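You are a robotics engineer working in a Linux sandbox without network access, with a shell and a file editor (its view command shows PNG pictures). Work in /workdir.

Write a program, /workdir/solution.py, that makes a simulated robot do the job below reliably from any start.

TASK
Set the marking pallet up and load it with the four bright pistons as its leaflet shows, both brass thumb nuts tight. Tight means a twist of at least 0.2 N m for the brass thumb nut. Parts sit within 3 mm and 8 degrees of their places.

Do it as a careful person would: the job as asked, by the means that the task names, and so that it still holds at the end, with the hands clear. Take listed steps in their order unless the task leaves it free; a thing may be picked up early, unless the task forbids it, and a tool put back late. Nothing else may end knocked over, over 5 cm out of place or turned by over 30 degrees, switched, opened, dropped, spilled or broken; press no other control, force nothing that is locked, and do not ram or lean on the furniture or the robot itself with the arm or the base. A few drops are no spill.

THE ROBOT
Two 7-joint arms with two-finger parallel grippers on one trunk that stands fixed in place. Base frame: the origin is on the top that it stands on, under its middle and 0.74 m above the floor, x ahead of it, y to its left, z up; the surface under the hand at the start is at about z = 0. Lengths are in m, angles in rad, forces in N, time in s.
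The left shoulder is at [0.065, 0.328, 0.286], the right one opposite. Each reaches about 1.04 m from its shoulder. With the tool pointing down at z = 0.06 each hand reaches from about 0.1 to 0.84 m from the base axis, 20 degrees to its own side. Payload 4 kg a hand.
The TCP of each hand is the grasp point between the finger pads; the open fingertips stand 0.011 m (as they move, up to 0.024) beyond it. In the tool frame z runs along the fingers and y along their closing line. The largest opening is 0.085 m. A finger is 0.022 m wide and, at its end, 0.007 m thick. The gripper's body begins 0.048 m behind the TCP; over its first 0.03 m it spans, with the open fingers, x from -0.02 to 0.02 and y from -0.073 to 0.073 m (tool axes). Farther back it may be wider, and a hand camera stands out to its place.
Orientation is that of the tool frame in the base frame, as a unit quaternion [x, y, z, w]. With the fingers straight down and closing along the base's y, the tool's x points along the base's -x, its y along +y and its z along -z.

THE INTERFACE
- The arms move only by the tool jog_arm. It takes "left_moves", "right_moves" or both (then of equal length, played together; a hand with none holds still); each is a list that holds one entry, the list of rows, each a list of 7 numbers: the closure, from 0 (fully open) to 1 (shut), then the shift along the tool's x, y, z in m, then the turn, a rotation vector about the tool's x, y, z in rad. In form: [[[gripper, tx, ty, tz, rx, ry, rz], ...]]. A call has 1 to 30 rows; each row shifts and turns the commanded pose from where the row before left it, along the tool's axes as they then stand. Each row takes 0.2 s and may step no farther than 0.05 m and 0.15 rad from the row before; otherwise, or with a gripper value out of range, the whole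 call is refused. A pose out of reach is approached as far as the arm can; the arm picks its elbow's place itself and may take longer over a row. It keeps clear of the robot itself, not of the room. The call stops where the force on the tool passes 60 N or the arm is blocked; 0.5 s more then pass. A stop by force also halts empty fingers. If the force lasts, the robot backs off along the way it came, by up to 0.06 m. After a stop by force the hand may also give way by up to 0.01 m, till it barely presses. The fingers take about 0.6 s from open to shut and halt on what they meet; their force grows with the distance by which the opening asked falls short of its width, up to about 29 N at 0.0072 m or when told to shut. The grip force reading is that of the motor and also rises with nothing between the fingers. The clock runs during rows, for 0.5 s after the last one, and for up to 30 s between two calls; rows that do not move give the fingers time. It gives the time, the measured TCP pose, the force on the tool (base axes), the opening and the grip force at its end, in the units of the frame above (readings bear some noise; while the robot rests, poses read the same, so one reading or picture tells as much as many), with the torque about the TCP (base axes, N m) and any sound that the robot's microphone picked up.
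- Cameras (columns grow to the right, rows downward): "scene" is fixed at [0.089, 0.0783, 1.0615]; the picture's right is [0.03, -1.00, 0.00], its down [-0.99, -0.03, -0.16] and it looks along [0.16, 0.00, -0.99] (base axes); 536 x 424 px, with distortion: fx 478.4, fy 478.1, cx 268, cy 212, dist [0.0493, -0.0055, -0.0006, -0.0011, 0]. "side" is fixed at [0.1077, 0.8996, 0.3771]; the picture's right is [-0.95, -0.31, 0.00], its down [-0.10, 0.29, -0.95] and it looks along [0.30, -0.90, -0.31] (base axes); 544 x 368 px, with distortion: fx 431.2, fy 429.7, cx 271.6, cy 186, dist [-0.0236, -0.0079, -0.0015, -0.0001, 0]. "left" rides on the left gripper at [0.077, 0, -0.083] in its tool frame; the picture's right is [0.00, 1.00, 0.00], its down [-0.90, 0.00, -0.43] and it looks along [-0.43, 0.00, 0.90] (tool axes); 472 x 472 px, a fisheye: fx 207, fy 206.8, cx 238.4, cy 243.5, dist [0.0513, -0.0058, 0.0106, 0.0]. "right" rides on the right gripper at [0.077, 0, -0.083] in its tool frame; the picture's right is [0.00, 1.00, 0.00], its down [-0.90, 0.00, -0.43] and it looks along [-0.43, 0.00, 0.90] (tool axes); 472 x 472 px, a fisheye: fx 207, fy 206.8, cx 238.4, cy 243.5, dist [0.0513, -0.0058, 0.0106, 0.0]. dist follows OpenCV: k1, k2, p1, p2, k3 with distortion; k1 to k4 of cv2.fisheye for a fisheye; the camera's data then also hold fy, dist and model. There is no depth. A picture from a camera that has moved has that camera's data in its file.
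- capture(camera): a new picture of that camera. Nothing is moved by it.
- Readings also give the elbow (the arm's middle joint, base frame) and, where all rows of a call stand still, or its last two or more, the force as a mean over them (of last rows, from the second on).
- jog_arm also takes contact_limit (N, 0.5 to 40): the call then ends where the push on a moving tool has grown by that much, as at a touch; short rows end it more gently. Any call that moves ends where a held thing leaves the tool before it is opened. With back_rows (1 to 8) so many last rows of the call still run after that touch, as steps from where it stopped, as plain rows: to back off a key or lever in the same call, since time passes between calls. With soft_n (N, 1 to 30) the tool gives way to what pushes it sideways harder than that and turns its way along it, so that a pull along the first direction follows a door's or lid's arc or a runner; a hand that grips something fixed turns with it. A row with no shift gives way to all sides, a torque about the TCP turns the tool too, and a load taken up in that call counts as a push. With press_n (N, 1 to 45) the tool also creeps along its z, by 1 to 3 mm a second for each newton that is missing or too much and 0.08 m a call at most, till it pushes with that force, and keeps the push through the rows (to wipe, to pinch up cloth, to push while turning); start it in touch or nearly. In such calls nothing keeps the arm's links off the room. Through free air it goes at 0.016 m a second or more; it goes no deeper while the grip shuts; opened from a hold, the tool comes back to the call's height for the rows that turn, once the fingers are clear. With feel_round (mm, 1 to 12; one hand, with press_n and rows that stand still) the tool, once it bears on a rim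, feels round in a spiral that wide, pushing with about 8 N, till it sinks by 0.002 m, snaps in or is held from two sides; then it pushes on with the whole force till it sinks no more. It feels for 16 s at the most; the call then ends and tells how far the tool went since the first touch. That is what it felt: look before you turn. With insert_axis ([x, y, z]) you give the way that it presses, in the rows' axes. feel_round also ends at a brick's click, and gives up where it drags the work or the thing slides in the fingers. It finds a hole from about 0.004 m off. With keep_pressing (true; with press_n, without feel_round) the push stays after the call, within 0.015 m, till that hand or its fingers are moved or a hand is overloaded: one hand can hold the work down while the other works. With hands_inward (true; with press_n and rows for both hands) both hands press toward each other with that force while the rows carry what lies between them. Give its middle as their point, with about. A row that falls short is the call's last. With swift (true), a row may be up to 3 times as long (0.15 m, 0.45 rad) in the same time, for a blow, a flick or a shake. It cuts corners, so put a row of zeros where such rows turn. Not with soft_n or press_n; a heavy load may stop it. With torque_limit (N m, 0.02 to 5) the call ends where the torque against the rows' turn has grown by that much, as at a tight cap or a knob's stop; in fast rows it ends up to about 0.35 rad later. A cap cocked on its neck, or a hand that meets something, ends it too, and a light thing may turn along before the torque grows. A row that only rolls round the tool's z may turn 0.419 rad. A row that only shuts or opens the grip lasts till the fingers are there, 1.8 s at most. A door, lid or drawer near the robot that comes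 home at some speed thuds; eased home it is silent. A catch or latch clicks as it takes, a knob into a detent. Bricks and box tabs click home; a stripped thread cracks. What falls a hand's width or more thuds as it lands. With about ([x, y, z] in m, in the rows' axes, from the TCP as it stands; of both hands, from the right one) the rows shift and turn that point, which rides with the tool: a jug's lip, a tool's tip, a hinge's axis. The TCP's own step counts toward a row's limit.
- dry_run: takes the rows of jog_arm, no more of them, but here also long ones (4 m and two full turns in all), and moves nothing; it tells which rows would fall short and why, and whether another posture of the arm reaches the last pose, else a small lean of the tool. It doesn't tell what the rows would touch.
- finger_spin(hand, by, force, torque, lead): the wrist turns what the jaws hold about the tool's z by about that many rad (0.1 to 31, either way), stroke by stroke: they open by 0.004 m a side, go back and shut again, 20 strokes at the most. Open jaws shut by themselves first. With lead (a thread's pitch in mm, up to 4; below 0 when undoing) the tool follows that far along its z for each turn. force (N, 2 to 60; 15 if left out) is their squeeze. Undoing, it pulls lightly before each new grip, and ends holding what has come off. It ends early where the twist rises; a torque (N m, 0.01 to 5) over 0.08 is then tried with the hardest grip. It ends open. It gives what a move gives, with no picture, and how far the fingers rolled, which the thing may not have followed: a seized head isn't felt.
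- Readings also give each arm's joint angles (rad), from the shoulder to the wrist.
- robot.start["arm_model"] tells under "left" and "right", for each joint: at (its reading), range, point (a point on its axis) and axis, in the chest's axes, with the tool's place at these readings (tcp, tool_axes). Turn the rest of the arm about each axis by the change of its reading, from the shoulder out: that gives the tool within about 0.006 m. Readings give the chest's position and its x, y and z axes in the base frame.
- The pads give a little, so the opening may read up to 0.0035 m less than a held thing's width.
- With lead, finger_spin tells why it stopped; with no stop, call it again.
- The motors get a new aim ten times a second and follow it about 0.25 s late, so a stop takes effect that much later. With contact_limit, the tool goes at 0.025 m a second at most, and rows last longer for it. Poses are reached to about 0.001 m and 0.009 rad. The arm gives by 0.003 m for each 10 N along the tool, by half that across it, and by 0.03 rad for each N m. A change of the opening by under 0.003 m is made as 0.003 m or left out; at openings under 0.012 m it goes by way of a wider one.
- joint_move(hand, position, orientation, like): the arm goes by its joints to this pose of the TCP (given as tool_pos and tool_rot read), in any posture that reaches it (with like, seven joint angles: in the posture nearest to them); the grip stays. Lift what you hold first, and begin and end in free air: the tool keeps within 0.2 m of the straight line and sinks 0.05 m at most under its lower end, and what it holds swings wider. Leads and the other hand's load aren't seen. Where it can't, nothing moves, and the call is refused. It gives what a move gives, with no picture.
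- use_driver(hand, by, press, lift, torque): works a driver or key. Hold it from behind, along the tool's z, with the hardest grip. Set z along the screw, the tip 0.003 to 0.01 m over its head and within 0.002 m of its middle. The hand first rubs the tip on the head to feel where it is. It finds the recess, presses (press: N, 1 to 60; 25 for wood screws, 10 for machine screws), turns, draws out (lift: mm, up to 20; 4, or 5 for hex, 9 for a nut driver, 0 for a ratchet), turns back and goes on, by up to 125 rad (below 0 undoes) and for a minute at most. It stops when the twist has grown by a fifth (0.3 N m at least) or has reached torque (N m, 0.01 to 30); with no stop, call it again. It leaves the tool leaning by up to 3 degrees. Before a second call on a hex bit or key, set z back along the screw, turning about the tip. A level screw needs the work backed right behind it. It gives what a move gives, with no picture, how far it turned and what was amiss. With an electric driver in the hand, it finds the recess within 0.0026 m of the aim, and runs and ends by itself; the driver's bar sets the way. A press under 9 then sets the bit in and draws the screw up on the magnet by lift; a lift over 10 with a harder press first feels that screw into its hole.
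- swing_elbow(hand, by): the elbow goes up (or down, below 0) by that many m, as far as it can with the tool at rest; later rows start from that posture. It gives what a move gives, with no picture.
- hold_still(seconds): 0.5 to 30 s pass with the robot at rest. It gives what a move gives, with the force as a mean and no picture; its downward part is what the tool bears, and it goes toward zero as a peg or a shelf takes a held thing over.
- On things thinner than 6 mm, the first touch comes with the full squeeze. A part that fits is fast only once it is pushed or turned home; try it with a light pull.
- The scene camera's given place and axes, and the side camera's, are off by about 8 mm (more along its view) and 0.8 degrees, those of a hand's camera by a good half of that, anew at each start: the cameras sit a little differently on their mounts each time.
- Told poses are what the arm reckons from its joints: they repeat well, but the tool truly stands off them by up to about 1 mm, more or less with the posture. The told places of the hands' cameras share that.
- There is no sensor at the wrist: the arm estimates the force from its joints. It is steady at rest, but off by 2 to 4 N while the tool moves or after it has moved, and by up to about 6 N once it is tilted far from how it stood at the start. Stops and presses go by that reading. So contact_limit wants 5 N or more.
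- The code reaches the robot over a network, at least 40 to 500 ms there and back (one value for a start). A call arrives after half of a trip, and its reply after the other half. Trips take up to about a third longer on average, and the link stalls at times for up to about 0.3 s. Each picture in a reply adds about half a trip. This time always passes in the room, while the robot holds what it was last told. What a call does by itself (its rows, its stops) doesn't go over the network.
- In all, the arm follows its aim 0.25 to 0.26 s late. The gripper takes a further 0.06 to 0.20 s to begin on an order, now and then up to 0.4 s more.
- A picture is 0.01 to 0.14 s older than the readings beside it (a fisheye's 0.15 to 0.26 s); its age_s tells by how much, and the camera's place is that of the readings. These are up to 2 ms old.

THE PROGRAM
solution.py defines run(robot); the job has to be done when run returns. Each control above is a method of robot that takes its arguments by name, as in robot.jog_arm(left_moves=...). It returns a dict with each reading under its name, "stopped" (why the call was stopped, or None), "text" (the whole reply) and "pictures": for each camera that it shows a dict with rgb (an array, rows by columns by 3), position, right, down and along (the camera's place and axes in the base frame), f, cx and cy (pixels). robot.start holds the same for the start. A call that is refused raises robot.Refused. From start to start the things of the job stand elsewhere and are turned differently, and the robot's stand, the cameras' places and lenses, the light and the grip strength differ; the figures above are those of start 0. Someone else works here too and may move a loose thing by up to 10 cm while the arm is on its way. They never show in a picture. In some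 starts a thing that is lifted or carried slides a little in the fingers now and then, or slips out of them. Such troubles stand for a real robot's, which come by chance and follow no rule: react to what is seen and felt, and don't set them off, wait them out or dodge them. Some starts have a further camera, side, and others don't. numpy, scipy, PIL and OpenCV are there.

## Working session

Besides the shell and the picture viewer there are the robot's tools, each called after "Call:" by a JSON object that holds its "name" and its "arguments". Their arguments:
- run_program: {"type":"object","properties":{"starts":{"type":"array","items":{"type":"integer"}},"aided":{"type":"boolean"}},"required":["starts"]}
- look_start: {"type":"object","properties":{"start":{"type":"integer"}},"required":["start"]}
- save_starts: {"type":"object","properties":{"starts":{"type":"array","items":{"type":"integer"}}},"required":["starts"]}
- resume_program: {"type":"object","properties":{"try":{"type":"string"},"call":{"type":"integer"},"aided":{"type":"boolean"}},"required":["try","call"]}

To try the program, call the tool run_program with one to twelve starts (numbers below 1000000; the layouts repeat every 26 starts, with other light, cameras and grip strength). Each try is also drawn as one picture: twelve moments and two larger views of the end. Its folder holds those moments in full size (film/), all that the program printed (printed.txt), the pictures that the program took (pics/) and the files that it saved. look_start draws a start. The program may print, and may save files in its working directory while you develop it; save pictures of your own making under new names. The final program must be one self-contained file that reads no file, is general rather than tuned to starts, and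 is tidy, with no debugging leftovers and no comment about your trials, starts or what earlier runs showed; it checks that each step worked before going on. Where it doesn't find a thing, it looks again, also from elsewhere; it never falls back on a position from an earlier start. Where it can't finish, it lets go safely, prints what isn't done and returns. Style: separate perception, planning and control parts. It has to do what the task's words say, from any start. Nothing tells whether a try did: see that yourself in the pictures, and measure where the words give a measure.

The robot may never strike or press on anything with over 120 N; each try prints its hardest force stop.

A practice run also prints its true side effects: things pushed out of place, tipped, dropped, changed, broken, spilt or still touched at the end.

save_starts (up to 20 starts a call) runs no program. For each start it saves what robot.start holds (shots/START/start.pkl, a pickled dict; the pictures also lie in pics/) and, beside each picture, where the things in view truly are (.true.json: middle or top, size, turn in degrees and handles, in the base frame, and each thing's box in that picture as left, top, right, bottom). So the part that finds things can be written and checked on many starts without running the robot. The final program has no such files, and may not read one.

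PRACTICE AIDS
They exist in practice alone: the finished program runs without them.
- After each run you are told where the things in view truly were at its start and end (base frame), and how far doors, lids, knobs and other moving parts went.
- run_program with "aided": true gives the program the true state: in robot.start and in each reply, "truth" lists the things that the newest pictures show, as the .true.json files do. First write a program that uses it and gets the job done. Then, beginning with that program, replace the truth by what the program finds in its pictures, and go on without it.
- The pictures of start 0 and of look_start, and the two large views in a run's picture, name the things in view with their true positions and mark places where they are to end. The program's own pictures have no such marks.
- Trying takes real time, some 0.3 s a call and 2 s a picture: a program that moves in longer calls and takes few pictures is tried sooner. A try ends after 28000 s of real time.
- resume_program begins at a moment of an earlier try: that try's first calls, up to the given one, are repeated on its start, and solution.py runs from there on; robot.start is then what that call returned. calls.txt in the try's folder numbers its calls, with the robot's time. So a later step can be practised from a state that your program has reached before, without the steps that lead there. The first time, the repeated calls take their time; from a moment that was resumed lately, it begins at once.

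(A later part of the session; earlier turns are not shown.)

```bash
cd /workdir; cat src/58_scene.py
```

```text
class Scene:
    """What is known of the bench, kept up to date from the hands' pictures."""

    def __init__(self):
        self.views, self.parts, self.leaflets = [], [], []
        self.pallet = self.kit = self.bench_end = self.changed = None
        self.clutter, self.ground = Solid(), Ground()
        self.leads, self.upset, self.begun, self.epoch = [], {PIN}, set(), 0

    def read_layout(self, views):
        """Finds the things that stay where they are; what a picture doesn't show is kept."""
        if self.pallet is None:
            fits = [find_pallet(view) for view in views]
            fit = max(fits, key=lambda f: f.support * min(1, f.counts[0] / 400))
            if fit.support < 0.6 or fit.counts[0] < 300:
                return
            self.pallet = levelled(fit.frame)
        kit = find_kit(views, self.pallet)
        self.kit = self.kit if kit is None else kit
        self.leaflets = find_leaflets(views) or self.leaflets
        beyond = (self.pallet if self.kit is None else self.kit)[1, 3] + 0.08
        self.bench_end = find_bench_end(views, beyond) or self.bench_end or beyond

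    def middle(self):
        """The middle of the work place."""
        return np.mean([frame[:3, 3] for _, frame in self.boards()], axis=0)

    def expect_change(self, point, kind):
        """Notes that things near a point may no longer lie as they were seen, and that a kind may have fallen."""
        self.changed, self.epoch, self.leads = np.array(point) * [1, 1, 0], len(self.views), []
        self.upset.add(kind)

    def boards(self):
        return [(model, frame) for model, frame in ((PALLET, self.pallet), (KIT, self.kit)) if frame is not None]

    def furniture(self):
        things = self.boards() + [(LEAFLET, frame) for frame in self.leaflets]
        return joined(model.solid.moved(frame) for model, frame in things)

    def room(self):
        """The bench top, the wall behind the leaflets, and the space past the bench's end behind the arm."""
        wall = min([frame[0, 3] for frame in self.leaflets], default=0.55) / MM + 190
        return (block((-1500, 1500), (-2000, 2000), (-200, 0)) + block((wall, 1500), (-2000, 2000), (0, 2000))
                + block((-900, 50), (self.bench_end / MM, 2000), (0, 2000)) + self.stands())

    def stands(self):
        return joined(LEAFLET_STAND.moved(frame) for frame in self.leaflets)

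    def obstacles(self, but=None):
        return self.room() + self.furniture() + self.clutter + self.solids(but)

    def solids(self, but=None):
        return joined(part.solid for part in self.parts if part is not but)

    def sight(self, view, but=None):
        """A picture with all that may hide something in it."""
        return view, view.blockers + self.furniture().grown(-0.7 * MM) + self.solids(but).grown(-0.3 * MM)

    def levels_under(self, start, ray, but=None, doubt=0.015):
        """The heights of the tops on which a thing along a ray may stand; the mask plate has holes."""
        plates = [(model.blob.moved(frame), 2 * doubt) for model, frame in self.boards()]
        plates += [(part.solid[1:], np.inf) for part in self.parts if part.kind is MASK and part is not but]
        levels = [0.0]
        for plate, margin in plates:
            centre, axes, half = plate.centre[0], plate.axes[0], plate.half[0]
            point = start + ray * (centre[2] + half[2] + 0.02 - start[2]) / ray[2]
            inside = np.min((half - np.abs((point - centre) @ axes))[:2])
            if inside > -doubt:
                levels = [centre[2] + half[2]] + levels * int(inside < margin)
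        return levels

    def stands_firm(self, kind, frame, known):
        """Whether a level pose is at one of a kind's places, or else stands on or in the top under it."""
        if any(norm((self.pallet @ goal - frame)[:3, 3] * [1, 1, 0.5]) < 0.006 for goal in kind.goals):
            return True
        feet = frame[2, 3], apply(frame, kind.model.hull)[:, 2].min()
        levels = self.levels_under(apply(frame, kind.look(tilt_of(frame)).middle), -Z, known, 0.003)
        return np.abs(np.subtract.outer(feet, levels)).min() < 1.5 * MM

    def loose(self, kind):
        return [part for part in self.parts if part.kind is kind and part.goal is None]

    def missing(self, kind):
        return sum(part.kind is kind and part.trusted for part in self.parts) < len(kind.goals)

    def hints(self, kinds, near):
        """Points worth a close look for some kinds, the best first, each with the doubtful part there, if any."""
        colours = {kind.model.colour for kind in kinds}
        hints = [(part.score, part.kind.model.colour, part.middle, part)
                 for part in self.parts if part.kind in kinds and not part.trusted]
        hints += [(LIKELY, colour, point, None) for colour, point in self.leads if colour in colours]
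        hints = [(score - 0.3 * norm(point - near), *rest, point, part) for score, *rest, point, part in hints]
        return [(point, part) for worth, colour, point, part in sorted(hints, key=lambda hint: -hint[0])
                if worth > LIKELY or colour in BRIGHT]

    def open_goals(self, kind):
        return [goal for goal in kind.goals if all(part.goal is not goal for part in self.parts)]

    def next_kind(self):
        """The kind of the leaflet's first step that is still to do."""
        return next((kind for kind in STEPS if self.open_goals(kind)), None)

    def claim_goal(self, part):
        """Counts a part as seated if it is seen in one of its open places; a pin has to pass through a tab too."""
        for goal in self.open_goals(part.kind):
            distance, angle = part.kind.mismatch(part.frame, self.pallet @ goal)
            if (part.score > LIKELY and distance < 0.0025 and angle < 0.12
                    and (part.kind is not PIN or norm(self.tab_offset(goal)) < 0.0025)):
                part.goal = goal
                self.begun.add(part.kind)

    def notice_seated(self, part):
        """Counts a part that shows in its place as seated; a nut counts only once it is felt to be tight."""
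        if part.kind is not NUT:
            self.claim_goal(part)

    def stud_under(self, part):
        """The place of the stud on which a nut sits that is still to be tightened, if it does."""
        for goal in self.open_goals(NUT) if part.kind is NUT and not part.fallen else ():
            offset = (part.frame - self.pallet @ goal)[:3, 3]
            if norm(offset[:2]) < 0.008 and offset[2] > -0.004:
                return goal
        return None

    def strays(self):
        """Loose parts that lie on the pallet."""
        plate = PALLET.solid[:1].moved(self.pallet)
        return [part for part in self.parts if part.goal is None and part.score > LIKELY
                and plate.distance(part.middle * [1, 1, 0] + 0.01 * Z) < 0.002]

    def witnesses(self, part, view):
        """The sharpest earlier pictures that show a place from other sides than this one does."""
        point, chosen = part.middle, [view]
        earlier = [v for v in self.views[part.since:] if v is not view and v.pixel_size(point) < 2.2 * MM]
        for other in sorted(earlier[-40:], key=lambda v: v.pixel_size(point)):
            if (all(unit(point - other.eye) @ unit(point - v.eye) < 0.97 for v in chosen)
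                    and other.sees(point) and other.blockers.entry(other.eye, point) > 1):
                chosen.append(other)
        return chosen[1:3]

    def refine(self, part, view, known=None):
        """A part fitted to a picture, and to earlier ones as far as they agree."""
        kind, model = part.kind, part.model
        reaches = (9, 6) * (model in kind.looks[:1]) + (4, 3, 2, 1.5)
        sights = [self.sight(v, known) for v in [view] + self.witnesses(part, view)]
        frame = part.frame
        fit = fit_edges(model, frame, sights[:1], part.spread, reaches)
        if fit.supports[0] > 0.35 and len(sights) > 1:
            joint = fit_edges(model, fit.frame if part.spread is STEADY else frame, sights, part.spread, reaches)
            if joint.supports[0] > fit.supports[0] - 0.08:
                fit = joint
        strain = 0.0
        if part.spread is STEADY:
            middle = apply(fit.frame, model.middle)
            strain = 0.3 * ramp(abs(middle[2] - part.middle[2]), 0.003, 0.007)
            fit.frame = turned(fit.frame, swing(fit.frame[:3, :3] @ frame[2, :3], Z), middle)
            fit.frame[2, 3] = frame[2, 3]
            strain += 0.3 * (not self.stands_firm(kind, fit.frame, known))
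        elif fit.supports[0] > 0.35:
            fit = self.rested(model, fit, sights[:len(fit.supports)], known)
        agreeing = sum(max(0, support - 0.4) for support in fit.supports[1:])
        score = fit.supports[0] + 0.15 * agreeing + 0.03 * (part.spread is STEADY) - strain
        if kind in PISTONS:
            score = piston_score(kind, fit.frame, sights, score)
        if kind is SLEEVE:
            outline, _ = match_outlines(view, model, fit.frame[None], sights[0][1], self.lookalikes("dark", known))
            score *= ramp(outline[0], 0.15, 0.6)
        if tilt_of(fit.frame) > FALLEN:
            score -= 0.2 * ramp(abs(self.clearance(model, fit.frame, known)), 0.003, 0.01)
        return Part(kind, fit.frame, part.spread, score, part.since, view.pixel_size(part.middle), None, fit.counts[0])

    def orient(self, part, view, known=None):
        """Settles what a part's outline leaves open: where a piston's bore points, which end of the key is its top."""
        model, point = part.kind.model, part.middle
        if part.kind is KEY and part.fallen and label_contrast(part.frame, view) < 0:
            part.frame = turned(part.frame, turn(part.frame[:3, 1], np.pi), point)
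        if part.kind in PISTONS and not part.fallen:
            views = [v for v in self.views[part.since:] if v.sees(point) and v.blockers.entry(v.eye, point) > 1]
            views.sort(key=lambda v: -norm(np.cross(unit(v.eye - point), part.frame[:3, 2])) / v.pixel_size(point))
            sights = [self.sight(v, known) for v in views[:8]]
            sights = [s for s in sights if fit_edges(model, part.frame, [s], STEADY, ()).support > 0.4]
            angle, part.bore = bore_angle(part.kind, part.frame, sights)
            part.frame = part.frame @ flat_pose(0, 0, 0, angle * (part.bore > 0))

    def clearance(self, model, frame, known):
        """How far a thing in this pose would float over all that could bear it, or else sink into it."""
        firm = joined(p.solid for p in self.parts if (p.goal is not None or p.kind is MASK) and p is not known)
        return (self.room() + self.furniture() + firm).distance(apply(frame, model.hull)).min()

    def rested(self, model, fit, sights, known):
        """A fit slid along the line of sight till it touches what lies under it, if the pictures agree."""
        view = sights[0][0]
        ray = unit(apply(fit.frame, model.middle) - view.eye)
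        lowest = apply(fit.frame, model.hull)[:, 2].min()
        drop = min((level - lowest for level in self.levels_under(view.eye, ray, known)), key=abs)
        again = fit_edges(model, shifted(fit.frame, ray * drop / ray[2]), sights, (3, 3, 0.2, 1.5, 1.5, 5), (2, 1.5))
        return again if again.support > fit.support - 0.04 else fit

    def seats_near(self, kind, view, ray):
        """The open places of a kind that lie along a ray."""
        frames = [self.pallet @ goal for goal in self.open_goals(kind)]
        return [frame for frame in frames
                if norm(np.cross(apply(frame, kind.model.middle) - view.eye, ray)) < kind.model.blob_radius]

    def guesses(self, kind, tilts, view, ray, known):
        """Poses of a kind, at some tilts, whose outlines match what is seen along a ray."""
        fallen, (_, blockers) = tilts[0] > 0, self.sight(view, known)
        model, turns = kind.look(math.radians(tilts[0])), resting_turns(kind, tilts)
        levels = self.levels_under(view.eye, ray, known)
        frames = np.concatenate([resting_poses(model, turns, view, ray, level) for level in levels])
        matches = match_outlines(view, model, frames, blockers, self.lookalikes(model.colour, known))
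        seats = self.seats_near(kind, view, ray) if kind in (self.next_kind(), *self.begun) and not fallen else []
        return best_outlines(kind, *matches, 10 if fallen else 4) + [(SURE, frame) for frame in seats]

    def identify(self, view, ray, colour, known=None, tracked=None):
        """The part of this colour that best explains what is seen along a ray, if any does.

        Of two poses that fit alike, the one that accounts for more edges is the better. A kind that
        nothing has upset is taken to be fallen only if it fits much better so. On the crowded
        pallet a slender part may also be propped up half way.
        """
        kinds = [kind for kind in STEPS if kind.model.colour == colour and self.open_goals(kind)]
        found, since = [tracked] * bool(tracked), known.since if known else self.epoch
        attitudes = [(tilts, kind) for kind in kinds for tilts in kind.attitudes]
        if np.isfinite(PALLET.bulk.moved(self.pallet).grown(0.01).entry(view.eye, view.eye + ray)):
            attitudes += [((45,), kind) for kind in kinds if kind in SLENDER]
        for tilts, kind in sorted(attitudes, key=lambda pair: pair[0]):
            fallen = tilts[0] > 0
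            if fallen and kind not in self.upset and any(part.score > CERTAIN for part in found):
                continue
            for i, (outline, frame) in enumerate(self.guesses(kind, tilts, view, ray, known)):
                rests = np.abs(frame[2, :3]).max() > 0.999 or kind.is_round
                for spread in [STEADY] * int(rests) + [LEANING] * int(not rests or fallen and i < 2):
                    part = self.refine(Part(kind, frame, spread, since=since), view, known)
                    part.score = 0.75 * part.score + 0.25 * outline - fallen * (0.03 if kind in self.upset else 0.1)
                    found.append(part)
        found = [part for part in found if part.score > LIKELY]
        return max(found, default=None, key=lambda part: part.score * (
            1 + part.edges / max(other.edges for other in found if other.kind is part.kind)))

    def lookalikes(self, colour, but=None):
        """Known things that show the same colour."""
        solid = joined(part.solid for part in self.parts if part is not but and part.kind.model.colour == colour)
        if colour in SEATS:
            solid += joined(rod(41, (0, 1), x, y) for x, y in SEATS[colour]).moved(self.pallet)
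        return solid

    def unexplained(self, view, colour, but=None):
        """Rays through the middles of the patches of a colour that nothing known accounts for."""
        mask = (view.layer(colour) * view.unblocked() > 0.5).astype(np.uint8)
        rays = view.rays(np.stack([columns, rows], axis=-1))
        spots = view.eye + rays * (-view.eye[2] / np.minimum(rays[:, 2:], -0.3))
        beyond = 0.0 if colour == "dark" else 0.06
        keep = (rays[:, 2] < -0.3) & (spots[:, 1] < self.bench_end + beyond)
        keep &= (spots[:, 0] > -0.04 - 2 * beyond) & (spots[:, 0] < 0.8)
        hiding = self.lookalikes(colour, but) + self.stands()
        hiding += self.furniture() if colour == "silver" else Solid()
        if colour == "dark":
            hiding += joined(solid.moved(frame) for model, frame in self.boards() for _, solid in model.paints[1:])
            hiding += joined(part.solid for part in self.loose(MASK))
        keep[keep] = np.isinf(hiding.grown(2 * MM).entry(view.eye, spots[keep]))
        mask[rows[~keep], columns[~keep]] = 0
        _, _, stats, centres = cv2.connectedComponentsWithStats(mask)
        radii = [kind.model.blob_radius for kind in STEPS if kind.model.colour == colour]
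        found = []
        for area, ray in zip(stats[1:, cv2.CC_STAT_AREA], view.rays(centres[1:])):
            grain = view.pixel_size(view.eye + ray * (0.02 - view.eye[2]) / ray[2])
            if grain < 2.4 * MM and 0.4 * min(radii) < grain * math.sqrt(area) < 2.6 * max(radii):
                found.append(ray)
        return found

    def in_sight(self, view, part):
        _, blockers = self.sight(view, part)
        points = apply(part.frame, part.model.blob.grown(-MM).hull().reshape(-1, 3))
        points = points[points[:, 2] >= np.median(points[:, 2]) - MM]
        clear = view.sample(view.unblocked(), view.project(points)) > 0.99
        return np.mean(clear & (blockers.entry(view.eye, points) > 1)) > 0.75

    def update(self, view, focus=None, enough=np.inf):
        """Checks the loose parts in a new picture and looks for missing ones.

        The part in focus is identified afresh, unless it fits well enough where it was.
        """
        self.views.append(view)
        for part in [p for p in self.parts if p.goal is None]:
            if part is focus:
                self.recheck(part, view, enough, False)
            elif view.pixel_size(part.middle) < max(MM, 0.8 * part.grain) and self.in_sight(view, part):
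                self.recheck(part, view, CERTAIN if part.spread is STEADY else np.inf, part.score > SURE)
        self.find_missing(view)
        fixed = self.furniture() + self.stands()
        self.ground.note(view, fixed + joined(part.solid for part in self.parts if part.trusted))
        self.clutter = self.ground.clutter(self.bench_end, fixed + self.solids())

    def find_missing(self, view):
        """Adds the missing parts that a picture shows; a bright patch that matches none is kept as a lead."""
        self.leads = [(colour, point) for colour, point in self.leads if self.solids().distance(point) > 0.015]
        for colour in dict.fromkeys(kind.model.colour for kind in STEPS if self.missing(kind)):
            for ray in self.unexplained(view, colour):
                part = self.identify(view, ray, colour)
                if part and (self.solids() + self.stands()).distance(part.middle) > 2 * MM:
                    self.orient(part, view)
                    self.parts.append(part)
                    self.notice_seated(part)
                elif not part and colour in BRIGHT:
                    self.leads.append((colour, view.eye + ray * (0.02 - view.eye[2]) / ray[2]))
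        self.parts = [part for part in self.parts if part.trusted or self.missing(part.kind)]

    def recheck(self, part, view, enough, spared):
        """Fits a part anew; one that isn't confirmed is forgotten, or only doubted if it is to be spared."""
        seen = self.refine(part, view, part)
        if seen.score < enough:
            colour, ray = part.kind.model.colour, unit(part.middle - view.eye)
            if seen.score < SURE:
                patches = [other for other in self.unexplained(view, colour, part)
                           if norm(np.cross(other, part.middle - view.eye)) < 0.025]
                ray = max(patches, key=ray.dot, default=ray)
            seen = self.identify(view, ray, colour, part, seen) or seen
        if seen.score > LIKELY:
            self.orient(seen, view, part)
            vars(part).update(vars(seen))
            self.notice_seated(part)
        elif spared:
            part.score = SURE
        else:
            self.parts.remove(part)

    def check_seated(self, views):
        """Forgets the seated parts that these pictures should show in their places and don't."""
        for part in [p for p in self.parts if p.goal is not None]:
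            sights = [self.sight(view, part) for view in views if self.in_sight(view, part)]
            if sights:
                fits = [fit_edges(part.kind.model, shifted(part.frame, lift * MM * Z), sights, SEATED, (4, 3, 2, 1.5))
                        for lift in (0, 5, 10)]
                best = max(fits, key=lambda fit: fit.support + 0.08 * (fit is fits[0]))
                distance, _ = part.kind.mismatch(best.frame, self.pallet @ part.goal)
                if (max(best.supports) + FAINT * (part.kind in PISTONS) < LIKELY
                        or distance > 0.003 and best.support > FAIR):
                    self.parts.remove(part)

    def loaded_pallet(self):
        """The pallet and what is seated on it as one model, for the load hides many of the pallet's own edges."""
        paints, bulk = list(PALLET.paints), PALLET.bulk
        for part in [p for p in self.parts if p.goal is not None]:
            frame = inverse(self.pallet) @ part.frame
            if part.kind in PISTONS:
                bulk += part.kind.model.solid.moved(frame).grown(MM)
            else:
                paints += [(colour, solid.moved(frame)) for colour, solid in part.kind.model.paints]
        return Model(paints, PALLET.marks, PALLET.spacing / MM, bulk)

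    def fit_pallet(self, model, view, frame, reaches):
        loose = joined(part.solid for part in self.parts if part.goal is None).grown(0.5 * MM)
        return fit_edges(model, frame, [(view, view.blockers + loose)], (4, 4, 0.4, 0.1, 0.1, 2), reaches)

    def follow_pallet(self, view):
        """Fits the pallet in a new picture; small differences are mostly the arm's errors and count only in part."""
        model = self.loaded_pallet()
        fit = self.fit_pallet(model, view, self.pallet, (3, 2, 1.5, 1.5))
        if fit.counts[0] > 60 and fit.support < FAIR:
            anew = levelled(find_pallet(view).frame)
            anew = anew @ flat_pose(0, 0, 0, np.pi * (anew[:, 0] @ self.pallet[:, 0] < 0))
            fits = [self.fit_pallet(model, view, frame, (6, 4, 3, 2, 1.5)) for frame in (self.pallet, anew)]
            fit = max([fit] + [f for f in fits if f.counts[0] > 60], key=lambda f: f.support)
        if fit.counts[0] > 60 and fit.support > FAIR:
            distance, _ = gap(fit.frame, self.pallet)
            moved = distance > 1.5 * MM and fit.support > self.fit_pallet(model, view, self.pallet, ()).support + 0.2
            self.set_pallet(between(self.pallet, fit.frame, 1.0 if moved else 0.4 * min(1, MM / distance)))

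    def set_pallet(self, frame):
        frame = levelled(frame)
        for part in self.parts:
            if part.goal is not None:
                part.frame = frame @ inverse(self.pallet) @ part.frame
        self.pallet = frame

    @staticmethod
    def find_held(view, kind, grip, tool, hold):
        """Where a held part sits in the tool's axes; it may have slid down or swung between the pads."""
        sights, fits, pivot = [(view, view.blockers)], [], apply(hold, grip.centre)
        axes, lean = swing(tool[:3, 2], -Z) @ tool[:3, :3], np.pi - tilt_of(tool)
        for swung in (0, -7, 7, -16, 16, -28, 28):
            guess = tool @ turned(hold, turn(Y, math.radians(swung)), pivot)
            spread = (0.35 + lean, 0.5, 1.5, 0.3, 3 if swung else 0.7, 1.5)
            for slid in (0, 3, 6, 10):
                fit = fit_edges(kind.model, shifted(guess, -slid * MM * Z), sights, spread, (4, 3, 2, 1.5), axes)
                if not fits or fit.support > 0.7 or not swung and fit.support > FAIR:
                    fits.append((fit.support - 0.05 * bool(slid) - 0.08 * bool(swung), fit))
            best = max(fits, key=lambda option: option[0])[1]
            if best.support > (CERTAIN if swung else LIKELY):
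                break
        return Fit(inverse(tool) @ best.frame, best.supports, best.counts)

    def find_seated(self, view, kind, frame, known=None):
        """A part at the pose in which it was put down."""
        fit = fit_edges(kind.model, frame, [self.sight(view, known)], SEATED, (3, 2, 1.5))
        score, spread = fit.support + FAINT * (kind in PISTONS), STEADY if tilt_of(frame) < 0.1 else LEANING
        return Part(kind, fit.frame, spread, score, len(self.views), view.pixel_size(frame[:3, 3]))

    def spigot_at(self, goal):
        """The seated spigot whose tab belongs over one of the pins' places."""
        spigots = [part for part in self.parts if part.kind in SPIGOTS and part.goal is not None]
        return next((part for part in spigots if norm((part.goal - goal)[:2, 3]) < 0.05), None)

    def tab_offset(self, goal):
        """How far the hole in a spigot's tab is from the pallet's hole under a pin's place."""
        spigot = self.spigot_at(goal)
        if spigot is None:
            return np.ones(3)
        return (apply(spigot.frame, np.array(TAB_HOLE) * MM) - apply(self.pallet, goal[:3, 3])) * [1, 1, 0]

    def follow_tab(self, view, goal):
        """Fits the turn of the spigot at a pin's place, which is free till it is pinned."""
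        part = self.spigot_at(goal)
        seat, sights = self.pallet @ part.goal, [self.sight(view, part)]
        guesses = [part.kind.twin(seat, part.frame, True), *(seat @ pose(matrix=turn(Z, np.radians(range(-35, 36, 7)))))]
        fits = [fit_edges(part.kind.model, guess, sights, (0.3, 0.3, 0.2, 0.1, 0.1, 4), (4, 3, 2, 1.5))
                for guess in guesses]
        best = max(fits, key=lambda fit: fit.support + 0.04 * (fit is fits[0]))
        if best.support > LIKELY:
            part.frame = best.frame
```

```bash
cd /workdir; cat src/45_fit.py src/75_scout.py; cat dev/hooks.py dev/drop.py dev/replay.py
```

```text
CREASE, ANY_EDGE = -2, -1


@dataclass
class Edges:
    """Edges of a model as found in one picture."""

    points: np.ndarray
    slopes: np.ndarray
    offsets: np.ndarray
    found: np.ndarray
    weights: np.ndarray

    def jacobian(self, anchor):
        """Pixels that each edge moves per shift along and turn about the anchor's axes."""
        lever = np.cross(self.points - anchor[:3, 3], self.slopes)
        return np.hstack([self.slopes @ anchor[:3, :3], lever @ anchor[:3, :3]])

    def hits(self):
        return self.found * np.exp(-0.5 * (self.offsets / 0.9) ** 2)

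    def support(self):
        return np.sum(self.hits() * self.weights) / (self.weights.sum() + 1)


def visible_edges(view, model, frame, blockers):
    """The model's edge points in sight, their normals, and which colour layer falls across each."""
    eye = apply(inverse(frame), view.eye)
    points, tangents = (np.concatenate(p) for p in zip(model.creases, model.solid.flanks(eye, model.spacing)))
    normals = unit(np.cross(tangents, points - eye))
    probe = 1.5 * normals * (norm(points - eye) / view.focal[0])[:, None]
    layers = np.full(len(points), CREASE)
    for colour, solid in model.paints[::-1]:
        if colour:
            on_it = np.abs(solid.distance(points)) < 0.05 * MM
            behind, ahead = (np.isfinite(solid.entry(eye, points + s * probe)) for s in (-1, 1))
            outline = on_it & (behind != ahead)
            normals[outline & ahead] *= -1
            layers[outline] = LAYERS.index(colour)
    for mark in model.marks:
        facing = unit(eye - mark.points) @ mark.normal > 0.3
        outward = np.cross(mark.tangents, mark.normal)[facing] * mark.sign
        across = unit(np.cross(mark.tangents, mark.points - eye))[facing]
        across *= np.sign(np.sum(across * outward, axis=1))[:, None]
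        points, normals = np.vstack([points, mark.points[facing]]), np.vstack([normals, across])
        layers = np.append(layers, np.full(len(across), LAYERS.index(mark.layer) if mark.layer else ANY_EDGE))
    free = model.solid.grown(-0.02 * MM).entry(eye, points) > 1
    points, normals, layers = apply(frame, points[free]), normals[free] @ frame[:3, :3].T, layers[free]
    size = view.pixel_size(points)[:, None]
    free = view.sees(points)
    for side in (-1.5, 1.5):
        free &= blockers.entry(view.eye, points + side * size * normals) > 1
    return points[free], normals[free], layers[free]


def find_edges(view, model, frame, blockers, reach):
    """Searches across each of the model's edges, as far as reach pixels, for the real one.

    An edge with the wrong colour behind it counts less but still counts, for gloss and shade hide colours.
    """
    points, normals, layers = visible_edges(view, model, frame, blockers)
    if not len(points):
        return Edges(points, normals, *np.zeros((3, 0)))
    pixels = view.project(points)
    along = unit(view.project(points + 1e-5 * np.cross(normals, unit(points - view.eye))) - pixels)
    across = along[:, ::-1] * [1, -1]
    scale = np.sum((view.project(points + 1e-5 * normals) - pixels) * across, axis=1) / 1e-5
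    across *= np.sign(scale)[:, None]
    steps = np.arange(-math.ceil(reach * 3) - 4, math.ceil(reach * 3) + 5) / 3
    track = pixels[:, None] + steps[:, None] * across[:, None]
    colour = sum(view.sample(view.layer("rgb"), track + s * along[:, None], cv2.INTER_CUBIC) for s in (-0.7, 0.7))
    contrast = norm(colour[:, 5:-1] - colour[:, 1:-5]) / 2
    gate = np.full(contrast.shape, 1.0)
    for index in set(layers[layers >= 0]):
        level = view.sample(view.layer(LAYERS[index]), track[layers == index])
        gate[layers == index] = np.clip((level[:, :-6] - level[:, 6:]) / 0.25, 0.3, 1)
    steps = steps[3:-3]
    left, peak, right = contrast[:, :-2], contrast[:, 1:-1], contrast[:, 2:]
    strength = np.where((peak >= left) & (peak > right), peak * gate[:, 1:-1], 0)
    best = np.argmax(np.sqrt(strength) * np.exp(-0.5 * (steps[1:-1] / reach) ** 2), axis=1)
    left, peak, right, strength, gate = (v[np.arange(len(best)), best]
                                         for v in (left, peak, right, strength, gate[:, 1:-1]))
    offsets = steps[best + 1] + np.clip((left - right) / (left - 2 * peak + right - 1e-6), -1, 1) / 6
    dimness = np.clip(200 / (colour.mean(axis=(1, 2)) + 1), 1, 1.8)
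    found = ramp(strength * dimness, 5, 17) * (0.65 + 0.35 * gate)
    return Edges(points, normals * np.abs(scale)[:, None], offsets, found, np.where(layers == CREASE, 0.35, 1))


def robust_step(jacobian, offsets, weights, spread, pull, scale):
    """The step that best explains the offsets, against a prior that pulls it back to -pull."""
    step = np.zeros(len(spread))
    for width in (2 * scale, scale, scale, scale):
        share = weights / (1 + ((offsets - jacobian @ step) / width) ** 2) ** 2 / EDGE_NOISE ** 2
        information = (jacobian.T * share) @ jacobian + np.diag(spread ** -2.0)
        step = np.linalg.solve(information, jacobian.T @ (share * offsets) - pull / spread ** 2)
    return step


def twist(step):
    return pose(step[:3], rotation(step[3:]))


@dataclass
class Fit:
    """A pose found from edges; for each picture, the share that agree and how many were in sight."""

    frame: np.ndarray
    supports: list
    counts: list

    @property
    def support(self):
        return np.dot(self.supports, self.counts) / (sum(self.counts) + 1e-9)


def fit_edges(model, frame, sights, spread, reaches=(3, 2, 1.5, 1.5), axes=None):
    """Moves a model till its edges lie on those of some pictures, given with what blocks them.

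    spread is the prior's standard deviation (mm and degrees) along and about the given axes; each
    round searches as many pixels as its reach, and with no round the pose is only judged.
    """
    spread = np.concatenate([np.array(spread[:3]) * MM, np.radians(spread[3:])]) + 1e-7
    anchor = pose(apply(frame, model.middle), np.eye(3) if axes is None else axes)
    total = np.zeros(6)
    edges = [] if reaches else [find_edges(view, model, frame, blockers, 1.5) for view, blockers in sights]
    for reach in reaches:
        edges = [find_edges(view, model, frame, blockers, reach) for view, blockers in sights]
        weights = np.concatenate([e.found * e.weights for e in edges])
        step = robust_step(np.vstack([e.jacobian(anchor) for e in edges]),
                           np.concatenate([e.offsets for e in edges]), weights, spread, total, reach / 2)
        frame = anchor @ twist(step) @ inverse(anchor) @ frame
        for e in edges:
            e.offsets -= e.jacobian(anchor) @ step
        anchor[:3, 3] = apply(frame, model.middle)
        total += step
    return Fit(frame, [e.support() for e in edges], [e.weights.sum() for e in edges])
# ======================================================================================
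# Control: getting about and looking
# ======================================================================================

CALIBRATION_VIEWS = ((0.36, 0, 0, (0, 0)), (0.25, -70, 0, (0, 22)), (0.19, -150, 0, (-12, 0)),
                     (0.25, 0, -15, (10, 0)), (0.25, 70, 0, (0, -22)))
INSPECTION_VIEWS = ((0.24, 0, 0, (0, 24)), (0.24, 0, 0, (0, -24)))
PLAIN_BORE = 0.6


class Scout:
    """Takes the arms through free space, and keeps the scene up to date from their cameras."""

    def __init__(self, robot):
        self.rig, self.scene = Rig(robot), Scene()
        self.cameras = list(robot.start["pictures"])
        self.first_views = [self.rig.view(picture) for picture in robot.start["pictures"].values()]
        self.arm = None

    def planner(self, arm, but=None):
        other = self.rig.other(arm)
        solid = self.scene.obstacles(but) + self.rig.stand + other.solid(other.rest)
        return Planner(arm.chain, solid, arm.posture)

    def reach(self, arm, posture):
        """Takes an arm to a posture by a free route; tells whether it got there."""
        for _ in range(3):
            solid = self.scene.obstacles() + self.rig.stand + self.rig.other(arm).solid()
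            route = Space(arm.chain, solid).route(arm.posture, posture, arm.balls())
            if route is not None and arm.follow(route):
                return True
            self.check_load(arm)
            if arm.tool[2, 3] < 2 * CARRY_HEIGHT:
                arm.rise(0.03, step=0.005, contact_limit=12)
            elif route is None:
                break
        return False

    def go(self, arm, posture):
        if not self.reach(arm, posture):
            raise Trouble("found no way for the arm")
        self.check_load(arm)

    def check_load(self, arm):
        if arm.has_lost_load():
            kind, arm.kind = arm.kind, None
            self.scene.expect_change(arm.tool[:3, 3], kind)
            raise Trouble(f"the {kind.name} slipped out of the fingers")

    def park(self, arm):
        if travel(arm.posture, arm.rest) > 0.1:
            self.go(arm, arm.rest)

    def employ(self, arm):
        """Clears the way for one arm, and measures its camera if that is still to do."""
        self.park(self.rig.other(arm))
        if arm.mount is None:
            self.calibrate(arm)
        self.arm = arm

    def view_from(self, arm, point, distance, **wishes):
        """A picture of a point, or None if the arm can't get where it would show it."""
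        posture = self.planner(arm).vantage(point, distance, **wishes)
        if posture is None or not self.reach(arm, posture):
            return None
        arm.set_opening(FULL_OPENING)
        return self.rig.look(arm)

    def look_at(self, point, distance, focus=None, **wishes):
        view = self.view_from(self.arm, point, distance, **wishes)
        if view:
            self.scene.update(view, focus if focus and self.scene.in_sight(view, focus) else None)

    def find_bore(self, piston):
        """Looks at a standing piston from the sides, first where its pin bore seems to be, till that shows plainly."""
        facing = self.arm.facing(piston.middle)
        for side in facing + np.radians([45, -45, 90, 0, 70]):
            if piston.bore >= PLAIN_BORE or piston.fallen or piston not in self.scene.parts:
                return
            side = yaw_of(piston.frame) + np.pi / 2 if piston.bore > 0 else side
            turns = {sign: wrap(side - sign * math.radians(70) - facing, np.pi) for sign in (-1, 1)}
            sign = min(turns, key=lambda sign: abs(turns[sign]))
            self.look_at(piston.middle, 0.2, piston, yaw=facing + turns[sign], bearing=np.radians([-20, sign * 45]))

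    def pallet_views(self, arm, layout, offset=0.0):
        """Pictures of the pallet from distances, yaws, pitches and bearings; yaw 0 faces away from the arm."""
        centre = self.scene.pallet[:3, 3]
        views = [self.view_from(arm, centre, distance, yaw=arm.facing(centre) + offset + math.radians(yaw),
                                pitch=math.radians(pitch), bearing=np.radians(bearing))
                 for distance, yaw, pitch, bearing in layout]
        return [view for view in views if view]

    def calibrate(self, arm):
        """Measures a hand's camera on the pallet, and the pallet with it."""
        scene = self.scene
        for offset in (0.0, 0.5, -0.5):
            views = self.pallet_views(arm, CALIBRATION_VIEWS, offset)
            if len(views) < 3:
                continue
            pallet = scene.pallet if scene.views else levelled(find_pallet(views[0]).frame)
            mount, fit = calibrate([(view, view.blockers + scene.solids()) for view in views], pallet)
            if fit.support > 0.7:
                break
        else:
            raise Trouble(f"the {arm.side} hand's camera could not be measured")
        arm.mount = mount
        scene.set_pallet(fit.frame)
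        for view in views:
            view.trust = 1
        if not scene.views:
            scene.read_layout(self.first_views + views)
        for view in views:
            scene.update(view)

    def find_layout(self):
        """Finds the pallet; where the arms may hide it, they are drawn up and aside for another look."""
        self.scene.read_layout(self.first_views)
        for _ in range(2):
            if self.scene.pallet is None:
                for arm in self.rig.arms:
                    arm.jog(shifted(arm.aim, [0, math.copysign(0.1, arm.chain.shoulder[1]), 0.04]), contact_limit=12)
                self.first_views = [self.rig.capture(camera) for camera in self.cameras]
                self.scene.read_layout(self.first_views)
        if self.scene.pallet is None:
            raise Trouble("found no pallet")

    def survey(self):
        """Finds the pallet, the kit board and all the parts."""
        scene = self.scene
        self.find_layout()
        for arm in self.rig.arms:
            arm.rest = rest_posture(arm.chain, scene.obstacles() + self.rig.stand)
        self.employ(min(self.rig.arms, key=lambda arm: -arm.chain.shoulder[1] * scene.middle()[1]))
        if scene.kit is not None:
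            for along in (0.1, -0.06):
                self.look_at(scene.kit[:3, 3] + along * X, 0.26)
        self.search(STEPS, scene.middle())

    def search(self, kinds, near):
        """Follows hints and looks over the bench, from a point outward, till none of some kinds is missing."""
        scene, spots, checked = self.scene, self.scene.ground.spots, []
        wanted = (scene.obstacles()[1:].distance(spots + 0.03 * Z) > 0) & (self.rig.stand.distance(spots) > 0.01)
        wanted &= (spots[..., 1] < scene.bench_end) & (spots[..., 1] > scene.bench_end - 0.9)
        while missing := [kind for kind in kinds if scene.missing(kind)]:
            hints = [hint for hint in scene.hints(missing, near) if all(norm(hint[0] - p) > 0.04 for p in checked)]
            if hints:
                point, part = hints[0]
                checked.append(point)
                self.look_at(point, 0.17, part)
            elif (spot := scene.ground.next_search(wanted, near)) is not None:
                self.look_at(spot, 0.27)
            else:
                return

    def inspect(self):
        """Looks at the pallet from two sides, and checks that what was seated still is."""
        square = wrap(yaw_of(self.scene.pallet) + np.pi / 2 - self.arm.facing(self.scene.pallet[:3, 3]), np.pi)
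        views = self.pallet_views(self.arm, INSPECTION_VIEWS, square)
        for view in views:
            self.scene.follow_pallet(view)
        self.scene.check_seated(views)
        for view in views:
            self.scene.update(view)


# ---------------- dev hooks ----------------
import pickle, time, sys, os, traceback
np.set_printoptions(precision=3, suppress=True, linewidth=220)
def show(F): return '(%.1f %.1f %.1f) yaw %.1f tilt %.1f' % (*(F[:3, 3] * 1000), np.degrees(yaw_of(F)), np.degrees(tilt_of(F)))
def rel(A, B):
    D = inverse(A) @ B
    return 'd %s r %s' % ((D[:3, 3] * 1000).round(1), np.degrees(rotvec(D[:3, :3])).round(1))
DEV = dict(n=0, job=None)
class Recorder:
    def __init__(s, robot):
        s._r, s.Refused, s.start = robot, robot.Refused, robot.start
        s.f = type(robot).__name__ != 'Fake'
        s.dump('start', {}, robot.start)
    def dump(s, name, kw, r):
        if not s.f: return
        if isinstance(r, dict):
            r = dict(r); r['pictures'] = {c: {**p, 'rgb': int(np.asarray(p['rgb']).sum())} for c, p in r.get('pictures', {}).items()}
        with open('log_%02d.pkl' % (DEV['n'] // 150), 'ab') as f: pickle.dump((name, kw, r), f)
    def __getattr__(s, name):
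        def call(**kw):
            DEV['n'] += 1
            try: r = getattr(s._r, name)(**kw)
            except s.Refused as e:
                s.dump(name, kw, str(e)); print('  #%d REFUSED' % DEV['n'], name, e); raise
            s.dump(name, kw, r)
            if name == 'capture': print('  #%d capture' % DEV['n']); return r
            side = kw.get('hand') or ('left' if 'left_moves' in kw else 'right')
            extra = ' | '.join(l.replace('the force on the tool changed by as much as was asked; the commanded pose now lies on the row\'s line, as far along as the tool got', 'TOUCH').replace(' (left hand)', '').replace('the left tool went since the first touch', 'went') for l in r['text'].split('\n') if not l.startswith(('time', 'left_', 'right_', 'chest', 'right joints', 'left joints')))
            opts = {k: v for k, v in kw.items() if k not in ('hand', 'position', 'orientation', 'like', 'left_moves', 'right_moves', 'insert_axis')}
            p = np.array(r[side + '_tool_pos']) * 1000
            aim = [a for a in DEV['job'].scout.rig.arms if a.side == side][0].aim
            err = (p - aim[:3, 3] * 1000).round(1) if name == 'jog_arm' else ''
            print('  #%d %s %s %s %s e%s F%s op %.1f t %.0f %s' % (DEV['n'], side[0], name[:5], opts or '', p.round(1), err, np.array(r[side + '_ft_force']), r[side + '_opening'] * 1000, r['time'], extra))
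            return r
        return call
def trace(cls, name, after=None, before=None):
    f = getattr(cls, name)
    def g(*a, **k):
        if before: before(*a, **k)
        t = time.process_time(); r = f(*a, **k)
        if after: after(r, time.process_time() - t, *a, **k)
        return r
    setattr(cls, name, g)
def ptxt(p): return '%s %s sc %.2f gr %.2f %s' % (p.kind.name, show(p.frame), p.score, p.grain * 1000, 'S' if p.spread is STEADY else 'L') + (' bore %.1f' % p.bore if p.kind in PISTONS else '')
def before_update(sc, view, focus=None, enough=0): DEV['parts'] = list(sc.parts); DEV['old'] = None if focus is None else focus.frame
def after_update(r, t, sc, view, focus=None, enough=0):
    for p in sc.parts:
        if p not in DEV['parts']: print('     + ' + ptxt(p))
    for p in DEV['parts']:
        if p not in sc.parts: print('     - ' + ptxt(p))
    if focus is not None: print('     focus', ptxt(focus), rel(DEV['old'], focus.frame))
    if t > 3: print('     update %.1f s' % t)
trace(Scene, 'update', after_update, before_update)
_held = Scene.find_held
Scene.find_held = lambda sc, *a: _held(*a)
trace(Scene, 'find_held', lambda r, t, sc, v, k, grip, tool, hold: print('     held sup %.2f n %d' % (r.support, r.counts[0]), 'shift', ((apply(r.frame, k.model.middle) - apply(hold, k.model.middle)) * 1000).round(1), 'rot', np.degrees(rotvec(r.frame[:3, :3] @ hold[:3, :3].T)).round(1)))
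trace(Scene, 'fit_pallet', lambda r, t, sc, m, v, F, reaches: reaches and print('     pallet sup %.2f n %d' % (r.support, r.counts[0]), rel(sc.pallet, r.frame)))
trace(Handler, 'felt_twist', lambda r, t, *a: print('== TWIST %.3f' % r))
trace(Scout, 'inspect', None, lambda s: print('== INSPECT'))
trace(Scene, 'find_seated', lambda r, t, sc, v, k, F, *a: print('     seated', ptxt(r), 'vs release', rel(F, r.frame), 'vs goal', min((rel(sc.pallet @ g, k.twin(r.frame, sc.pallet @ g)) for g in k.goals if norm((sc.pallet @ g - r.frame)[:2, 3]) < .02), default='')))
trace(Scene, 'follow_tab', lambda r, t, sc, v, g: print('     tab hole off by', (sc.tab_offset(g) * 1000).round(1)))
trace(Planner, 'spinning', lambda r, t, *a: print('== SPIN', None if r is None else 'lean %.0f cost %.1f' % (180 - np.degrees(tilt_of(r.tool)), r.cost)))
trace(Handler, 'choose', lambda r, t, j, p: print('== PICK', ptxt(p), r[0].side, 'cost %.1f pitch %.0f grip %d' % (r[1].cost, 180 - np.degrees(tilt_of(r[1].hold)), p.kind.grips.index(r[1].grip)), 'goal' if r[1].target.goal is not None else 'STAGE%.0f' % np.degrees(tilt_of(r[1].target.frames[0])), '%.1fs' % t))
trace(Planner, 'placing', lambda r, t, *a: print('== PUT', None if r is None else '%s cost %.1f' % (show(r.tool @ r.hold), r.cost)))
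trace(Scout, 'calibrate', lambda r, t, j, a: print('== mount', show(a.mount), 'pallet', show(j.scene.pallet)))
trace(Scout, 'survey', lambda r, t, j: print('== SURVEY\n' + '\n'.join('     ' + ptxt(p) for p in sorted(j.scene.parts, key=lambda p: p.kind.name))))
def save_state(j, kind):
    j = j.scout
    if not j.rig.robot.f: return
    sc = j.scene
    st = dict(n=DEV['n'], start={k: v for k, v in DEV['start'].items() if k != 'pictures'}, arm=j.arm.side, ground={k: getattr(sc.ground, k).astype(bool) for k in ('bare', 'filled', 'searched', 'vacant')}, clutter=vars(sc.clutter),
              scene={k: getattr(sc, k) for k in ('pallet', 'kit', 'leaflets', 'bench_end', 'changed')},
              arms={a.side: dict(mount=a.mount, rest=a.rest, closure=a.closure, aim=a.aim) for a in j.rig.arms},
              parts=[(STEPS.index(p.kind), p.frame, p.spread is STEADY, p.score, p.grain, [i for i, g in enumerate(p.kind.goals) if g is p.goal], p.bore) for p in sc.parts], upset=[STEPS.index(k) for k in sc.upset])
    pickle.dump(st, open('state_%03d.pkl' % DEV['n'], 'wb')); print('== STATE', DEV['n'], kind.name)
trace(Job, 'advance', None, save_state)
_run, _init = run, Job.__init__
def init(j, robot):
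    _init(j, robot); DEV['job'] = j
Job.__init__ = init
def load_state(j):
    st, sc = DEV['state'], j.scene
    vars(sc).update(st['scene']); vars(sc.ground).update(st['ground']); sc.ground.filled = sc.ground.filled.astype(int); sc.clutter = Solid(**st['clutter'])
    for a in j.rig.arms:
        vars(a).update(st['arms'][a.side])
        if a.side == st['arm']: j.arm = a
    sc.upset |= {STEPS[k] for k in st.get('upset', [])}
    for k, F, steady, score, grain, g, *bore in st['parts']:
        sc.parts.append(Part(STEPS[k], F, STEADY if steady else LEANING, score, 0, grain, STEPS[k].goals[g[0]] if g else None, 0, 0))
def run(robot):
    DEV['start'] = robot.start
    if RESUME:
        sts = [pickle.load(open(f if f[0] == '/' else '/workdir/runs/%s/state_%03d.pkl' % (f.split(':')[0], int(f.split(':')[1])), 'rb')) for f in RESUME.split(',')]
        st = DEV['state'] = min(sts, key=lambda st: sum(norm(a['aim'][:3, 3] - robot.start[s + '_tool_pos']) for s, a in st['arms'].items())); DEV['n'] = st['n']
        robot.start.setdefault('arm_model', st['start']['arm_model']); robot.start.setdefault('pictures', {})
        Scout.survey = load_state
    t = time.time()
    try: _run(Recorder(robot))
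    except Exception: print('CRASH'); traceback.print_exc(file=sys.stdout)
    print('real %.0f s cpu %.0f s calls %d' % (time.time() - t, time.process_time(), DEV['n']))


# ---------------- dev test: opens the fingers now and then after a lift, to practise picking up fallen parts ----------------
QUOTA = {BLUE_SPIGOT: 1, RED_SPIGOT: 1, PIN: 2, WIDE_PISTON: 1, NARROW_PISTON: 1, KEY: 1, SLEEVE: 1, MASK: 1, NUT: 2}
_take = Handler.take
def take(h, part):
    if 'rng' not in DEV: DEV['rng'] = np.random.default_rng(int(abs(h.scene.pallet[0, 3]) * 1e7) + DEV.get('seed', 0))
    rng, kind, fresh = DEV['rng'], part.kind, not part.fallen and DEV.get('just') is not part.kind
    targets = _take(h, part)
    DEV['just'] = None
    if QUOTA[kind] and fresh:
        QUOTA[kind] -= 1; DEV['just'] = kind
        arm = h.scout.arm
        way = unit((h.scene.pallet - arm.tool)[:3, 3] * [1, 1, 0]) * rng.uniform(0, 0.05) + rng.normal(0, 0.004, 3) - rng.uniform(0, 0.03) * Z
        arm.jog(shifted(arm.aim, way) @ pose(matrix=rotation(rng.normal(0, 0.06, 3))), contact_limit=12)
        print('== DROP', kind.name, show(arm.tool @ arm.hold))
        arm.set_opening(arm.opening + 0.006); arm.set_opening(0)
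        DEV['refund'] = 1
        h.scout.check_load(arm)
    return targets
Handler.take = take
GIVEN_UP = []
_open = Scene.open_goals
Scene.open_goals = lambda sc, kind: [] if kind in GIVEN_UP else _open(sc, kind)
def work(j):
    tries = {kind: 12 + 2 * len(kind.goals) for kind in STEPS}
    while kind := j.scene.next_kind():
        if not tries[kind]:
            print('== GIVE UP', kind.name); GIVEN_UP.append(kind)
            if kind in SPIGOTS or kind in (SLEEVE, MASK): return
            continue
        tries[kind] -= 1
        try:
            j.advance(kind)
            if not j.scene.open_goals(kind): j.scout.inspect()
        except Trouble as trouble:
            print(trouble); j.free_hands()
        tries[kind] += DEV.pop('refund', 0)
Job.work = work
"""exec this, then: job=replay('runs/009_start17', upto=N, src=False). Uses the run's own solution.py unless src=True."""
import sys,pickle,glob,os,time,io,contextlib
sys.path.insert(0,'/workdir')
import numpy as np, cv2
class End(BaseException): pass
PICS={}
def load_log(d):
    out=[]
    for g in sorted(glob.glob(d+'/log_*.pkl')):
        f=open(g,'rb')
        while True:
            try: out.append(pickle.load(f))
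            except Exception: break
    for g in glob.glob(d+'/pics/*.png'): PICS[int(cv2.imread(g).sum())]=g
    return out
def decode(r):
    r=dict(r); r['pictures']={c:{**p,'rgb':cv2.imread(PICS[p['rgb']])[...,::-1].copy()} for c,p in r.get('pictures',{}).items()}; return r
class Fake:
    replay=1
    class Refused(Exception): pass
    def __init__(s,d,upto): s.log=load_log(d); s.start=decode(s.log[0][2]); s.i=0; s.upto=upto
    def __getattr__(s,name):
        def call(**kw):
            s.i+=1
            if s.i>=len(s.log) or DEV['n']>s.upto: raise End
            n,k,r=s.log[s.i]
            if n!=name: print('DIVERGED at',DEV['n'],n,name); raise End
            if isinstance(r,str): raise s.Refused(r)
            return decode(r)
        return call
def load_code(d,src=False):
    text=open(d+'/solution.py').read()
    if src:
        import build; text=build.source()+'\nRESUME=None\n'+open('/workdir/dev/hooks.py').read()
    exec(compile(text,'sol','exec'),globals())
    lib=open('/workdir/dev/lib.py').read()
    exec(lib[lib.index('def crop('):],globals())
def play(d,upto=10**6,quiet=True):
    with contextlib.redirect_stdout(io.StringIO() if quiet else sys.stdout):
        try: run(Fake(d,upto))
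        except End: pass
        except Trouble as e: print('TROUBLE',e,file=sys.stderr)
    return DEV['job']
```

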